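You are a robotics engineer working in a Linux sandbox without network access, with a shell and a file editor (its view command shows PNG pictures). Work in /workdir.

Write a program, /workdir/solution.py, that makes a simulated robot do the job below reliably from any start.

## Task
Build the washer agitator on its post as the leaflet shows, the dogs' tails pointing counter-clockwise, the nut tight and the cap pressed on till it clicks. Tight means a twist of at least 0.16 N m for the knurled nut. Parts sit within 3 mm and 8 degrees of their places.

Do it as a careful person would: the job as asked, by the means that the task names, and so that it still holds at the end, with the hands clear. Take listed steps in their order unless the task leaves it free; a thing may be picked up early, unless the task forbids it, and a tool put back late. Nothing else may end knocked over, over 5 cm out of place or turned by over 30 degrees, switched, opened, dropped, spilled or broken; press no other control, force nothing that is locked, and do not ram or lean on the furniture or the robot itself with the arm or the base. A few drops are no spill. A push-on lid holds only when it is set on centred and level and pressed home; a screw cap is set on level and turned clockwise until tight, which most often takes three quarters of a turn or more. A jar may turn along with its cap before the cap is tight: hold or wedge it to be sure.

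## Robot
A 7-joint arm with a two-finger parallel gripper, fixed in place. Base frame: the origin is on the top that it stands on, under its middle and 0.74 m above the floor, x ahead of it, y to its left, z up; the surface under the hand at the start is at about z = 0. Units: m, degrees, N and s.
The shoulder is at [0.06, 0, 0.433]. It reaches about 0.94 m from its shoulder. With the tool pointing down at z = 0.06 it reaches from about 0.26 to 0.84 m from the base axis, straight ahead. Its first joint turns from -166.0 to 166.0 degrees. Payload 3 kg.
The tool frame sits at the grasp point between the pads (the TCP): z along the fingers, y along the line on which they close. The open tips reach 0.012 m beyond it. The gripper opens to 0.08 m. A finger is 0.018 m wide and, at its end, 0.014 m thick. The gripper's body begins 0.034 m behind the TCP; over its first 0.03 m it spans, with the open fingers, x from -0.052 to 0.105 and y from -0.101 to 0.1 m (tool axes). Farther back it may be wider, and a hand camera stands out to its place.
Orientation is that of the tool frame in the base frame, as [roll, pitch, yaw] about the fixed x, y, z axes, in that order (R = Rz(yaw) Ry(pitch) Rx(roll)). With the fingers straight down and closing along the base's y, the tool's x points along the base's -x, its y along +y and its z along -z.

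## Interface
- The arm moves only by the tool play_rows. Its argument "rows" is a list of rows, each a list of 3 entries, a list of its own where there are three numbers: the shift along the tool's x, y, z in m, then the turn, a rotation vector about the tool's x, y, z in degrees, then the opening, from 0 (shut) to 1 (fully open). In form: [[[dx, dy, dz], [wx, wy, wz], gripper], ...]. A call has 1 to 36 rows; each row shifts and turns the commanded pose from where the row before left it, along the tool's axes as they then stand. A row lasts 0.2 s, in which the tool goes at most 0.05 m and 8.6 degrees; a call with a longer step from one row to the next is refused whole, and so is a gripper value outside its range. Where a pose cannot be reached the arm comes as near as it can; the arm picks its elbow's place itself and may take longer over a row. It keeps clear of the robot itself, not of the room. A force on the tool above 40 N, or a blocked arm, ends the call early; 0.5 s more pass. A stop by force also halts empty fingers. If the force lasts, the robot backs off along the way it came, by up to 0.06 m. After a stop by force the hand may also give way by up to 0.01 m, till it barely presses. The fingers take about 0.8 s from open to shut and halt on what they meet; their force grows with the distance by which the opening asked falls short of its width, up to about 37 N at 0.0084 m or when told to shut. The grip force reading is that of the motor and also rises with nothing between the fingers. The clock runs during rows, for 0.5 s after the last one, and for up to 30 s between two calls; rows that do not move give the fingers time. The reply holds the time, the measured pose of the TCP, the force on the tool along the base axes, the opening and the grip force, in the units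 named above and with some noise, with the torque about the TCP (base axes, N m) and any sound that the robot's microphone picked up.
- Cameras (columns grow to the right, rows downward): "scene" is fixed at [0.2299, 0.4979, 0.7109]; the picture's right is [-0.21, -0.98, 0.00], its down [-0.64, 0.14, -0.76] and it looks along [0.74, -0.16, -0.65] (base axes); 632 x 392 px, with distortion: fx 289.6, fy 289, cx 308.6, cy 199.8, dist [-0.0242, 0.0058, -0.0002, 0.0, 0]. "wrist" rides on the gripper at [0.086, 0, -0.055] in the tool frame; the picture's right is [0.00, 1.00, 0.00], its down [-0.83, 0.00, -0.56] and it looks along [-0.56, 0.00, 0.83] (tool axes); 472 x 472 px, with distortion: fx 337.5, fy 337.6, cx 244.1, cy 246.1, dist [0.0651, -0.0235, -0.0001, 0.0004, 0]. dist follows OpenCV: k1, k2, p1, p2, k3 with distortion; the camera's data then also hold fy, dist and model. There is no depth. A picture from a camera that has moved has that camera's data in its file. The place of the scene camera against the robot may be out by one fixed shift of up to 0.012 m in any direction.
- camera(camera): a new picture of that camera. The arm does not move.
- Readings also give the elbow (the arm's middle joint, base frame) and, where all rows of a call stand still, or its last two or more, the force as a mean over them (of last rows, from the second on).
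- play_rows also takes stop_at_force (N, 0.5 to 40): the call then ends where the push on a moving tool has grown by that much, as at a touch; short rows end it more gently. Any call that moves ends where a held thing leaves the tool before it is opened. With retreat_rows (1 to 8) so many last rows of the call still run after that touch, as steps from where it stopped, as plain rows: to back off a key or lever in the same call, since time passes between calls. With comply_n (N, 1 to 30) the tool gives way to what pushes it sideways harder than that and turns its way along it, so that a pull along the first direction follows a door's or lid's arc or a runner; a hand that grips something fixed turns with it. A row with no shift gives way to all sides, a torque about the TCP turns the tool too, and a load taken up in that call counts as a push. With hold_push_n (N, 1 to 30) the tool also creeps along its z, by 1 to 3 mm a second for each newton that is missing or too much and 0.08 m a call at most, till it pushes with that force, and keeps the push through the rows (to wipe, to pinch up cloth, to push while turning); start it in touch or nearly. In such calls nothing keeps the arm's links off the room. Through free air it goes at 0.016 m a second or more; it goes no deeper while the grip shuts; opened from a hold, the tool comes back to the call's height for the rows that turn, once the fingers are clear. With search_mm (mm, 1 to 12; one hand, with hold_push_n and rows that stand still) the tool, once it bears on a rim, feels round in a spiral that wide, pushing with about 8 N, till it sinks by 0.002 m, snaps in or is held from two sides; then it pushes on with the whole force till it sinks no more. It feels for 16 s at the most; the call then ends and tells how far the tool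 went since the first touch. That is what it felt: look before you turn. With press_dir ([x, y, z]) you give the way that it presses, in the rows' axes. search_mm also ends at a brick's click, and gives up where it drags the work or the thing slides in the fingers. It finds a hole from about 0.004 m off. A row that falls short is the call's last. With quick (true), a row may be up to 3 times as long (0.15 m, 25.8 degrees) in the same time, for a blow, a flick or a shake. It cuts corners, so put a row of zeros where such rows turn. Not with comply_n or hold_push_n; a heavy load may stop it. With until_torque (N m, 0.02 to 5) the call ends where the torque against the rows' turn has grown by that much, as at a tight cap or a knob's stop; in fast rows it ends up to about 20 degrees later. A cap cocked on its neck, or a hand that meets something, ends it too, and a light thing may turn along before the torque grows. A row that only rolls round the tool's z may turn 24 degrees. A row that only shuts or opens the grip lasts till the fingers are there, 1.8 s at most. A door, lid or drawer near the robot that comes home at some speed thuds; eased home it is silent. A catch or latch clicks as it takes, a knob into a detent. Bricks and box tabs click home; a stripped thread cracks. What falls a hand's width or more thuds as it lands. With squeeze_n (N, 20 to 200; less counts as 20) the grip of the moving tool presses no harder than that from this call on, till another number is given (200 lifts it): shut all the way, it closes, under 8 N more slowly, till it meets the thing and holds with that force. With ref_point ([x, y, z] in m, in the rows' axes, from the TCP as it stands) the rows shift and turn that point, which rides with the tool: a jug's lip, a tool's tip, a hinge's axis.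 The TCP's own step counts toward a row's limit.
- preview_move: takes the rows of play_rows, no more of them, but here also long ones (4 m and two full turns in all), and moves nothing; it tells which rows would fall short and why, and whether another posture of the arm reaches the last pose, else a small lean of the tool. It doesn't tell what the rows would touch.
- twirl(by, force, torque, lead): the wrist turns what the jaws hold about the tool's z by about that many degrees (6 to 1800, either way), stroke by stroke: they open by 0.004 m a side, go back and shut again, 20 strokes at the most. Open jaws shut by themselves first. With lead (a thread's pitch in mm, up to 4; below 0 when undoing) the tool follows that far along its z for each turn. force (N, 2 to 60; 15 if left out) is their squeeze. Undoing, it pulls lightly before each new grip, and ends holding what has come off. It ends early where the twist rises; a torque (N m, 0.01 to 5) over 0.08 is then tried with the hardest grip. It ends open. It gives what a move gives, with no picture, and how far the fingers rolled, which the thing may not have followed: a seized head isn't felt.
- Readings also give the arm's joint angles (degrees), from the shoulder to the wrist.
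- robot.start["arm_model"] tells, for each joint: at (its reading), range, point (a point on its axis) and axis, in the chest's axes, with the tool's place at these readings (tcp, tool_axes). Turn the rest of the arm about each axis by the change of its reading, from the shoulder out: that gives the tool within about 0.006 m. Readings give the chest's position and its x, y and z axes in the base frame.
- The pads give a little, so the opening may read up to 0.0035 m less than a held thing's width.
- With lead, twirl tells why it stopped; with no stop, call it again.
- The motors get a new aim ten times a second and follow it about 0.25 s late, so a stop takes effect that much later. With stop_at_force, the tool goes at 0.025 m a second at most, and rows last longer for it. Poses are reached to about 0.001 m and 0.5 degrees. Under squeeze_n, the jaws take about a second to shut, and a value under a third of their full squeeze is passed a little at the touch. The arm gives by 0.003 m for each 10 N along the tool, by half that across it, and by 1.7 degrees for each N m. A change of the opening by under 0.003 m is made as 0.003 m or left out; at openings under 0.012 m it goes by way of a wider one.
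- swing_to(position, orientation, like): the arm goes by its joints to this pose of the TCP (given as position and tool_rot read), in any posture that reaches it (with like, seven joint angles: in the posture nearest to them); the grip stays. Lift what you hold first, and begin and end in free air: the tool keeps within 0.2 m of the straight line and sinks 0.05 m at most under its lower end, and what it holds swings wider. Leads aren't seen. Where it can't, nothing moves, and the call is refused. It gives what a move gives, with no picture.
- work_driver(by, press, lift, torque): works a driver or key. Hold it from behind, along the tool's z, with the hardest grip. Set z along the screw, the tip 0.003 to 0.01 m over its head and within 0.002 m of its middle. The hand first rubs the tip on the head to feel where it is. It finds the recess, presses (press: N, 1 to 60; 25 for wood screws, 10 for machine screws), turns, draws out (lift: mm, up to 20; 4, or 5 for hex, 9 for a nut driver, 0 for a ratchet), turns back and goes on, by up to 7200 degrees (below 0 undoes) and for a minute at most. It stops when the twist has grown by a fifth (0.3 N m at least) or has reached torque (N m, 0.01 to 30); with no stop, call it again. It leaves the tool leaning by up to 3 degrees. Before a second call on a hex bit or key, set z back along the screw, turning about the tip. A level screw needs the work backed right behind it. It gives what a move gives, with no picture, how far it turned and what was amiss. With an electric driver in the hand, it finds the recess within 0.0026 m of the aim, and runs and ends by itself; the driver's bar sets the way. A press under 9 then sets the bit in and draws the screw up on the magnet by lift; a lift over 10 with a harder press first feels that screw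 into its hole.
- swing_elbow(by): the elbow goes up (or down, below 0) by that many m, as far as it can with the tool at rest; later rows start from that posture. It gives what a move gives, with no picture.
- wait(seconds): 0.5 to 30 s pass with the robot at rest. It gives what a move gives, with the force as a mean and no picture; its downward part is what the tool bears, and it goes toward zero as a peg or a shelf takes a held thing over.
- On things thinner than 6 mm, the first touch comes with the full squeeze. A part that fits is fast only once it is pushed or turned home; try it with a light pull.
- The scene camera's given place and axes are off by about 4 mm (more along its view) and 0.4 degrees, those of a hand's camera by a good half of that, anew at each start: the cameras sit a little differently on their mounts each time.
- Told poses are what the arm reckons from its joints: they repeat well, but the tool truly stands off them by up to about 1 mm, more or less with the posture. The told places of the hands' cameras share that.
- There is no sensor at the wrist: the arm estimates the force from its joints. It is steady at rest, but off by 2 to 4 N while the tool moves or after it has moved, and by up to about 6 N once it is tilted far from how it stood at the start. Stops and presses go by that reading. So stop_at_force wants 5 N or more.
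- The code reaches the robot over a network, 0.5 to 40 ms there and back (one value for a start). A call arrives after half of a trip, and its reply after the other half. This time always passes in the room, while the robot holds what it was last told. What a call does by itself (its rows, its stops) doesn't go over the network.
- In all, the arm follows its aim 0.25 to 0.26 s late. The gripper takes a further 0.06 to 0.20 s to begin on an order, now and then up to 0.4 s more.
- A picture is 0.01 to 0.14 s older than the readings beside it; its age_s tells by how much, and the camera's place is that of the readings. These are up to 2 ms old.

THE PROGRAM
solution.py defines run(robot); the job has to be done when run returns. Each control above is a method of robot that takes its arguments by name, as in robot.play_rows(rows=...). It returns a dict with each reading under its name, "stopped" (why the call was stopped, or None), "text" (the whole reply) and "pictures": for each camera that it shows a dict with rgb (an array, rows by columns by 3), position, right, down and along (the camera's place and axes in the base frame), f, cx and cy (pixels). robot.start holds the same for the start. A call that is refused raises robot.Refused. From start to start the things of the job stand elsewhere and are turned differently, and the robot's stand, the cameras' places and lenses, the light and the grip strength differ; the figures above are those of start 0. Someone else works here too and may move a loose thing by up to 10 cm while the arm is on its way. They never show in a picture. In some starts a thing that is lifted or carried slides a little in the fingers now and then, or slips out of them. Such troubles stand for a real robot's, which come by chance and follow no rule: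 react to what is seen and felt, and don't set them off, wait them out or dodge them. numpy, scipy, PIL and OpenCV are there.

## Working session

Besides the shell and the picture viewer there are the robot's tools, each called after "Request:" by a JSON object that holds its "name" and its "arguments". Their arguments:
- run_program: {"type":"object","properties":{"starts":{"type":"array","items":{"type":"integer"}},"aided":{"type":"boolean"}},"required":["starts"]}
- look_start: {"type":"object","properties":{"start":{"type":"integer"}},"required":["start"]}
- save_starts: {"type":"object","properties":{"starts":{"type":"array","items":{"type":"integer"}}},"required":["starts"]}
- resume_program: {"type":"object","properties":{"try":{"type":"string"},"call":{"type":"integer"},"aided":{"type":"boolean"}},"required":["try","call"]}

Start 0 reads:
t: 0.0
position: [0.484, 0.0377, 0.43]
tool_rot: [180.0, 0.0, 180.0]
wrist_force: [0.0, 0.0, 0.0]
ft_torque: [0.0, 0.0, 0.0]
opening: 0.0801
grasp_force: 0.0
joint angles: [2.4, -21.1, 2.5, 141.0, 1.0, 60.0, 4.2]
elbow: [0.023, 0.0019, 0.7579]
chest position: [0.0001, 0.0, 0.4329]
chest axes: [[1.0, 0.0, 0.0], [0.0, 1.0, 0.0], [0.0, 0.0, 1.0]]
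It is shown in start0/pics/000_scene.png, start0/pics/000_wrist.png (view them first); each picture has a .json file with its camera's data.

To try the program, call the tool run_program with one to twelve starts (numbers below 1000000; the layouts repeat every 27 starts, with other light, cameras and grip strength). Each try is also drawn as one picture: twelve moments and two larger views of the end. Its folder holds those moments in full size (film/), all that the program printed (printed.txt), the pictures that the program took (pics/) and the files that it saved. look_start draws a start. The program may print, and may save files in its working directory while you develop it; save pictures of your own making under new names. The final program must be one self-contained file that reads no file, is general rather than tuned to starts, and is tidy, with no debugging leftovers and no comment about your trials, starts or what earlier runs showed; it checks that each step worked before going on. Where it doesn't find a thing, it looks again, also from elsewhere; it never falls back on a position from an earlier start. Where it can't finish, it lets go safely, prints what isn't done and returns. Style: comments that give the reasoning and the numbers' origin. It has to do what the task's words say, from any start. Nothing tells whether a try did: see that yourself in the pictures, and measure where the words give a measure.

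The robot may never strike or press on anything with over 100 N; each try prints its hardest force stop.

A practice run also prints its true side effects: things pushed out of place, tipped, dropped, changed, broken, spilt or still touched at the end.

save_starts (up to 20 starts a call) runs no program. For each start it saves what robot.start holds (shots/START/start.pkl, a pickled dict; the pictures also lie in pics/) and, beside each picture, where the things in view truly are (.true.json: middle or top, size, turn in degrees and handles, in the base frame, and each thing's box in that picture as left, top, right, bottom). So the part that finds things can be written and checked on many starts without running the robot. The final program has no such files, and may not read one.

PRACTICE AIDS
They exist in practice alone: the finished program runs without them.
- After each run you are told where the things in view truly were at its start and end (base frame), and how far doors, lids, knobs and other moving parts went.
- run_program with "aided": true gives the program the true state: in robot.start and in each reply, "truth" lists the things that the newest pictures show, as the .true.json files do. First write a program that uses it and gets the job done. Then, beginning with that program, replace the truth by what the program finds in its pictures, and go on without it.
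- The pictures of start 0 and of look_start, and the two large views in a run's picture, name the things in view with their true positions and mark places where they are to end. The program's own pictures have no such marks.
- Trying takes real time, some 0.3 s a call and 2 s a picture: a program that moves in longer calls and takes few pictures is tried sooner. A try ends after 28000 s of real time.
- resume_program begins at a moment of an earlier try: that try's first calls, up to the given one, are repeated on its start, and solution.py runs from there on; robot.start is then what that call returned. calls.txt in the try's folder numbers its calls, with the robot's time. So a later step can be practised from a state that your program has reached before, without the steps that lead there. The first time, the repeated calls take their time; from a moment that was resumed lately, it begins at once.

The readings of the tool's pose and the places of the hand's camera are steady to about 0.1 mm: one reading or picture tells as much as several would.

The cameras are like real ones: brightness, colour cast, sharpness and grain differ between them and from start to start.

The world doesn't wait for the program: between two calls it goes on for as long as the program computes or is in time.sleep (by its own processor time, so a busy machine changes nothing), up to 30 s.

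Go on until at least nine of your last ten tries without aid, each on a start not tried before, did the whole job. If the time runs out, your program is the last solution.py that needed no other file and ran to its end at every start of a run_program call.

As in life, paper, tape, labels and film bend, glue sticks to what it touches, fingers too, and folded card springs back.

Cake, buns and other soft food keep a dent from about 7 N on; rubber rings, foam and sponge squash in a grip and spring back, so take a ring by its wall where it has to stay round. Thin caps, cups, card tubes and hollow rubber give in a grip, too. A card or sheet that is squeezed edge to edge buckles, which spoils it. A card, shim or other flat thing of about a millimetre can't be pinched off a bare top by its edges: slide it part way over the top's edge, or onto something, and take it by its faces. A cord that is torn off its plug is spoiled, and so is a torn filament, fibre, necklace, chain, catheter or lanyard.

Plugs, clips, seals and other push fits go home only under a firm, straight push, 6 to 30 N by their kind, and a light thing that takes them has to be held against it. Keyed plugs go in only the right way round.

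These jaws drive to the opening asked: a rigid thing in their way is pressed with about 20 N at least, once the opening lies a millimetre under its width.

```bash
cd /workdir; ls -laR . | head -50; cat start0/pics/*.json; nproc; free -g; python3 -c "import cv2, scipy, numpy; print(cv2.__version__, scipy.__version__, numpy.__version__)"
```

```text
.:
total 16
drwxr-xr-x  4 agent agent 4096 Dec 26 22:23 .
drwxr-xr-x 22 root  root  4096 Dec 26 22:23 ..
drwxr-xr-x  2 agent agent 4096 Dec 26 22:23 pics
drwxr-xr-x  3 agent agent 4096 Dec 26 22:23 start0

./pics:
total 8
drwxr-xr-x 2 agent agent 4096 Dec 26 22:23 .
drwxr-xr-x 4 agent agent 4096 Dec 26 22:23 ..

./start0:
total 12
drwxr-xr-x 3 agent agent 4096 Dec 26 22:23 .
drwxr-xr-x 4 agent agent 4096 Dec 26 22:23 ..
drwxr-xr-x 2 agent agent 4096 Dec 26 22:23 pics

./start0/pics:
total 696
drwxr-xr-x 2 agent agent   4096 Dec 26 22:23 .
drwxr-xr-x 3 agent agent   4096 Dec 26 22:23 ..
-rw-r--r-- 1 agent agent    275 Jan  1  1970 000_scene.json
-rw-r--r-- 1 agent agent 402039 Jan  1  1970 000_scene.png
-rw-r--r-- 1 agent agent    273 Jan  1  1970 000_wrist.json
-rw-r--r-- 1 agent agent 289842 Jan  1  1970 000_wrist.png
{"position": [0.2299, 0.4979, 0.7109], "right": [-0.2111, -0.9775, 0.0], "down": [-0.6359, 0.1373, -0.7595], "along": [0.7424, -0.1603, -0.6505], "f": 289.6, "cx": 308.6, "cy": 199.8, "fy": 289.0, "dist": [-0.0242, 0.0058, -0.0002, 0.0, 0], "model": "radial", "age_s": 0.032}{"position": [0.3983, 0.037, 0.4848], "right": [-0.0015, 1.0, 0.0018], "down": [0.8266, 0.0001, 0.5629], "along": [0.5629, 0.0023, -0.8266], "f": 337.5, "cx": 244.1, "cy": 246.1, "fy": 337.6, "dist": [0.0651, -0.0235, -0.0001, 0.0004, 0], "model": "radial", "age_s": 0.032}2
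               total        used        free      shared  buff/cache   available
Mem:               3           0           3           0           0           3
Swap:              0           0           0
4.12.0 1.16.1 2.3.5
```

View /workdir/start0/pics/000_scene.png

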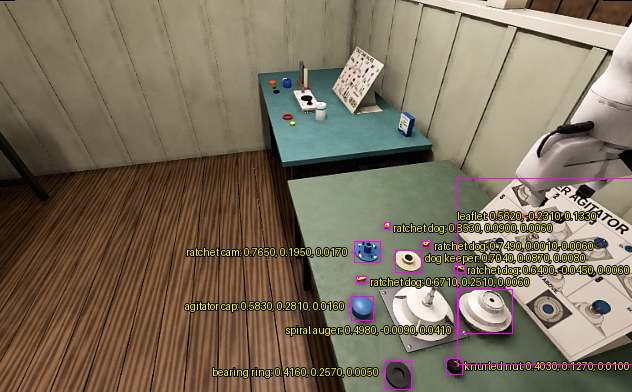

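View /workdir/start0/pics/000_wrist.png

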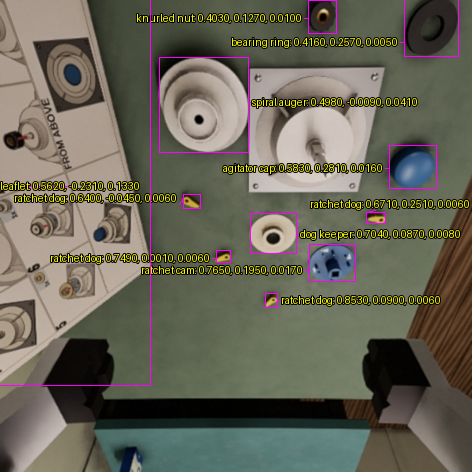

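Request:
{"name": "save_starts", "arguments": {"starts": [0,1,2,3,4,5,6,7,8,9,10,11,12,13,14,15,16,17,18,19]}}

```text
shots/0: start.pkl, pics/000_scene.true.json, pics/000_wrist.true.json
shots/1: start.pkl, pics/000_scene.true.json, pics/000_wrist.true.json
shots/2: start.pkl, pics/000_scene.true.json, pics/000_wrist.true.json
shots/3: start.pkl, pics/000_scene.true.json, pics/000_wrist.true.json
shots/4: start.pkl, pics/000_scene.true.json, pics/000_wrist.true.json
shots/5: start.pkl, pics/000_scene.true.json, pics/000_wrist.true.json
shots/6: start.pkl, pics/000_scene.true.json, pics/000_wrist.true.json
shots/7: start.pkl, pics/000_scene.true.json, pics/000_wrist.true.json
shots/8: start.pkl, pics/000_scene.true.json, pics/000_wrist.true.json
shots/9: start.pkl, pics/000_scene.true.json, pics/000_wrist.true.json
shots/10: start.pkl, pics/000_scene.true.json, pics/000_wrist.true.json
shots/11: start.pkl, pics/000_scene.true.json, pics/000_wrist.true.json
shots/12: start.pkl, pics/000_scene.true.json, pics/000_wrist.true.json
shots/13: start.pkl, pics/000_scene.true.json, pics/000_wrist.true.json
shots/14: start.pkl, pics/000_scene.true.json, pics/000_wrist.true.json
shots/15: start.pkl, pics/000_scene.true.json, pics/000_wrist.true.json
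shots/16: start.pkl, pics/000_scene.true.json, pics/000_wrist.true.json
shots/17: start.pkl, pics/000_scene.true.json, pics/000_wrist.true.json
shots/18: start.pkl, pics/000_scene.true.json, pics/000_wrist.true.json
shots/19: start.pkl, pics/000_scene.true.json, pics/000_wrist.true.json
```

```bash
cd /workdir; ls -R shots | head -30; cat shots/0/pics/*.true.json
```

```text
shots:
0
1
10
11
12
13
14
15
16
17
18
19
2
3
4
5
6
7
8
9

shots/0:
pics
start.pkl

shots/0/pics:
000_scene.json
000_scene.png
000_scene.true.json
{"time_s": 0.0, "things": [{"name": "bearing ring", "centre": [0.416, 0.257, 0.005], "size": [0.052, 0.052, 0.01], "yaw": -115.0, "tilt": 0, "foot_top_z": [0.0, 0.01], "box": [385, 361, 411, 389]}, {"name": "ratchet cam", "centre": [0.765, 0.195, 0.017], "size": [0.077, 0.077, 0.034], "yaw": -174.0, "tilt": 0, "foot_top_z": [0.0, 0.034], "box": [354, 241, 380, 262]}, {"name": "ratchet dog", "centre": [0.671, 0.251, 0.006], "size": [0.012, 0.026, 0.012], "yaw": -178.0, "tilt": 0, "foot_top_z": [0.0, 0.012], "box": [356, 276, 366, 283]}, {"name": "ratchet dog", "centre": [0.853, 0.09, 0.006], "size": [0.012, 0.026, 0.012], "yaw": -122.0, "tilt": 0, "foot_top_z": [0.0, 0.012], "box": [384, 222, 389, 229]}, {"name": "ratchet dog", "centre": [0.64, -0.045, 0.006], "size": [0.012, 0.026, 0.012], "yaw": -23.0, "tilt": 0, "foot_top_z": [0.0, 0.012], "box": [454, 265, 464, 272]}, {"name": "ratchet dog", "centre": [0.749, 0.001, 0.006], "size": [0.012, 0.026, 0.012], "yaw": -150.0, "tilt": 0, "foot_top_z": [0.0, 0.012], "box": [422, 241, 430, 247]}, {"name": "dog keeper", "centre": [0.704, 0.087, 0.008], "size": [0.075, 0.075, 0.015], "yaw": 168.0, "tilt": 0, "foot_top_z": [0.0, 0.015], "box": [395, 250, 421, 272]}, {"name": "spiral auger", "centre": [0.498, -0.009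, 0.041], "size": [0.105, 0.116, 0.082], "yaw": -81.0, "tilt": 0, "foot_top_z": [0.0, 0.082], "box": [458, 289, 512, 333]}, {"name": "knurled nut", "centre": [0.403, 0.127, 0.01], "size": [0.027, 0.027, 0.02], "yaw": 107.0, "tilt": 0, "foot_top_z": [0.0, 0.02], "box": [446, 358, 462, 374]}, {"name": "agitator cap", "centre": [0.583, 0.281, 0.016], "size": [0.054, 0.054, 0.031], "yaw": -100.0, "tilt": 0, "foot_top_z": [0.0, 0.031], "box": [351, 296, 373, 320]}, {"name": "leaflet", "centre": [0.562, -0.231, 0.133], "size": [0.42, 0.193, 0.265], "yaw": -178.0, "tilt": 0, "foot_top_z": [0.0, 0.265], "box": [457, 178, 634, 364]}]}{"time_s": 0.0, "things": [{"name": "bearing ring", "centre": [0.416, 0.257, 0.005], "size": [0.052, 0.052, 0.01], "yaw": -115.0, "tilt": 0, "foot_top_z": [0.0, 0.01], "box": [404, -1, 458, 56]}, {"name": "ratchet cam", "centre": [0.765, 0.195, 0.017], "size": [0.077, 0.077, 0.034], "yaw": -174.0, "tilt": 0, "foot_top_z": [0.0, 0.034], "box": [309, 244, 355, 281]}, {"name": "ratchet dog", "centre": [0.671, 0.251, 0.006], "size": [0.012, 0.026, 0.012], "yaw": -178.0, "tilt": 0, "foot_top_z": [0.0, 0.012], "box": [366, 212, 385, 223]}, {"name": "ratchet dog", "centre": [0.853, 0.09, 0.006], "size": [0.012, 0.026, 0.012], "yaw": -122.0, "tilt": 0, "foot_top_z": [0.0, 0.012], "box": [265, 293, 277, 307]}, {"name": "ratchet dog", "centre": [0.64, -0.045, 0.006], "size": [0.012, 0.026, 0.012], "yaw": -23.0, "tilt": 0, "foot_top_z": [0.0, 0.012], "box": [183, 194, 200, 208]}, {"name": "ratchet dog", "centre": [0.749, 0.001, 0.006], "size": [0.012, 0.026, 0.012], "yaw": -150.0, "tilt": 0, "foot_top_z": [0.0, 0.012], "box": [216, 250, 230, 262]}, {"name": "dog keeper", "centre": [0.704, 0.087, 0.008], "size": [0.075, 0.075, 0.015], "yaw": 168.0, "tilt": 0, "foot_top_z":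 [0.0, 0.015], "box": [250, 213, 296, 253]}, {"name": "spiral auger", "centre": [0.498, -0.009, 0.041], "size": [0.105, 0.116, 0.082], "yaw": -81.0, "tilt": 0, "foot_top_z": [0.0, 0.082], "box": [159, 57, 248, 152]}, {"name": "knurled nut", "centre": [0.403, 0.127, 0.01], "size": [0.027, 0.027, 0.02], "yaw": 107.0, "tilt": 0, "foot_top_z": [0.0, 0.02], "box": [308, 0, 336, 33]}, {"name": "agitator cap", "centre": [0.583, 0.281, 0.016], "size": [0.054, 0.054, 0.031], "yaw": -100.0, "tilt": 0, "foot_top_z": [0.0, 0.031], "box": [389, 145, 436, 188]}, {"name": "leaflet", "centre": [0.562, -0.231, 0.133], "size": [0.42, 0.193, 0.265], "yaw": -178.0, "tilt": 0, "foot_top_z": [0.0, 0.265], "box": [-7, -5, 150, 385]}]}
```

Request:
{"name": "save_starts", "arguments": {"starts": [20,21,22,23,24,25,26,27,28,29,30,31,32,33,34,35,36,37,38,39]}}

```text
shots/20: start.pkl, pics/000_scene.true.json, pics/000_wrist.true.json
shots/21: start.pkl, pics/000_scene.true.json, pics/000_wrist.true.json
shots/22: start.pkl, pics/000_scene.true.json, pics/000_wrist.true.json
shots/23: start.pkl, pics/000_scene.true.json, pics/000_wrist.true.json
shots/24: start.pkl, pics/000_scene.true.json, pics/000_wrist.true.json
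shots/25: start.pkl, pics/000_scene.true.json, pics/000_wrist.true.json
shots/26: start.pkl, pics/000_scene.true.json, pics/000_wrist.true.json
shots/27: start.pkl, pics/000_scene.true.json, pics/000_wrist.true.json
shots/28: start.pkl, pics/000_scene.true.json, pics/000_wrist.true.json
shots/29: start.pkl, pics/000_scene.true.json, pics/000_wrist.true.json
shots/30: start.pkl, pics/000_scene.true.json, pics/000_wrist.true.json
shots/31: start.pkl, pics/000_scene.true.json, pics/000_wrist.true.json
shots/32: start.pkl, pics/000_scene.true.json, pics/000_wrist.true.json
shots/33: start.pkl, pics/000_scene.true.json, pics/000_wrist.true.json
shots/34: start.pkl, pics/000_scene.true.json, pics/000_wrist.true.json
shots/35: start.pkl, pics/000_scene.true.json, pics/000_wrist.true.json
shots/36: start.pkl, pics/000_scene.true.json, pics/000_wrist.true.json
shots/37: start.pkl, pics/000_scene.true.json, pics/000_wrist.true.json
shots/38: start.pkl, pics/000_scene.true.json, pics/000_wrist.true.json
shots/39: start.pkl, pics/000_scene.true.json, pics/000_wrist.true.json
```

```bash
cd /workdir; mkdir -p tmp; python3 -c "
import pickle, json
s=pickle.load(open('shots/0/start.pkl','rb'))
for k,v in s.items():
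    if k=='pictures':
        for c,p in v.items(): print(c,{a:(b.shape if a=='rgb' else b) for a,b in p.items()})
    else: print(k,v)
import cv2, numpy as np
ims=[cv2.imread(f'shots/{i}/pics/000_wrist.png') for i in range(12)]
cv2.imwrite('tmp/m.png',np.vstack([np.hstack(ims[r*4:r*4+4]) for r in range(3)]))
ims=[cv2.imread(f'shots/{i}/pics/000_scene.png') for i in range(12)]
cv2.imwrite('tmp/m2.png',np.vstack([np.hstack(ims[r*3:r*3+3]) for r in range(4)]))
"
```

```text
stopped None
text t: 0.0
position: [0.484, 0.0377, 0.43]
tool_rot: [180.0, 0.0, 180.0]
wrist_force: [0.0, 0.0, 0.0]
ft_torque: [0.0, 0.0, 0.0]
opening: 0.0801
grasp_force: 0.0
joint angles: [2.4, -21.1, 2.5, 141.0, 1.0, 60.0, 4.2]
elbow: [0.023, 0.0019, 0.7579]
chest position: [0.0001, 0.0, 0.4329]
chest axes: [[1.0, 0.0, 0.0], [0.0, 1.0, 0.0], [0.0, 0.0, 1.0]]
t 0.0
position [0.484, 0.0377, 0.43]
tool_rot [180.0, 0.0, 180.0]
wrist_force [0.0, 0.0, 0.0]
ft_torque [0.0, 0.0, 0.0]
opening 0.0801
grasp_force 0.0
joint angles [2.4, -21.1, 2.5, 141.0, 1.0, 60.0, 4.2]
elbow [0.023, 0.0019, 0.7579]
chest position [0.0001, 0.0, 0.4329]
chest axes [[1.0, 0.0, 0.0], [0.0, 1.0, 0.0], [0.0, 0.0, 1.0]]
scene {'position': array([0.2299, 0.4979, 0.7109]), 'right': array([-0.2111, -0.9775,  0.    ]), 'down': array([-0.6359,  0.1373, -0.7595]), 'along': array([ 0.7424, -0.1603, -0.6505]), 'f': 289.6, 'cx': 308.6, 'cy': 199.8, 'fy': 289.0, 'dist': array([-0.0242,  0.0058, -0.0002,  0.    ,  0.    ]), 'model': 'radial', 'age_s': 0.032, 'rgb': (392, 632, 3)}
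wrist {'position': array([0.3983, 0.037 , 0.4848]), 'right': array([-0.0015,  1.    ,  0.0018]), 'down': array([8.266e-01, 1.000e-04, 5.629e-01]), 'along': array([ 0.5629,  0.0023, -0.8266]), 'f': 337.5, 'cx': 244.1, 'cy': 246.1, 'fy': 337.6, 'dist': array([ 0.0651, -0.0235, -0.0001,  0.0004,  0.    ]), 'model': 'radial', 'age_s': 0.032, 'rgb': (472, 472, 3)}
arm_model {'at': [2.42, -21.06, 2.48, 141.02, 1.04, 60.02, 4.22], 'range': [[-164.0, 164.0], [-99.0, 99.0], [-164.0, 164.0], [6.0, 174.0], [-164.0, 164.0], [-33.0, 179.0], [-209.0, 119.0]], 'point': [[0.06, 0.0, 0.0], [0.06, 0.0, 0.0], [-0.0534, -0.0048, 0.2949], [0.0233, 0.002, 0.3245], [0.396, 0.031, 0.2041], [0.396, 0.031, 0.2041], [0.4837, 0.0375, 0.0972]], 'axis': [[0.0, 0.0, 1.0], [-0.0423, 0.9991, 0.0], [-0.359, -0.0152, 0.9332], [-0.0826, 0.9965, -0.0156], [0.8639, 0.0638, -0.4996], [-0.0736, 0.9973, 0.0002], [0.0001, 0.0002, -1.0]], 'slides': [False, False, False, False, False, False, False], 'tcp': [0.4838, 0.0376, -0.0028], 'tool_axes': [[-1.0, -0.0001, -0.0001], [-0.0001, 1.0, 0.0002], [0.0001, 0.0002, -1.0]]}
```

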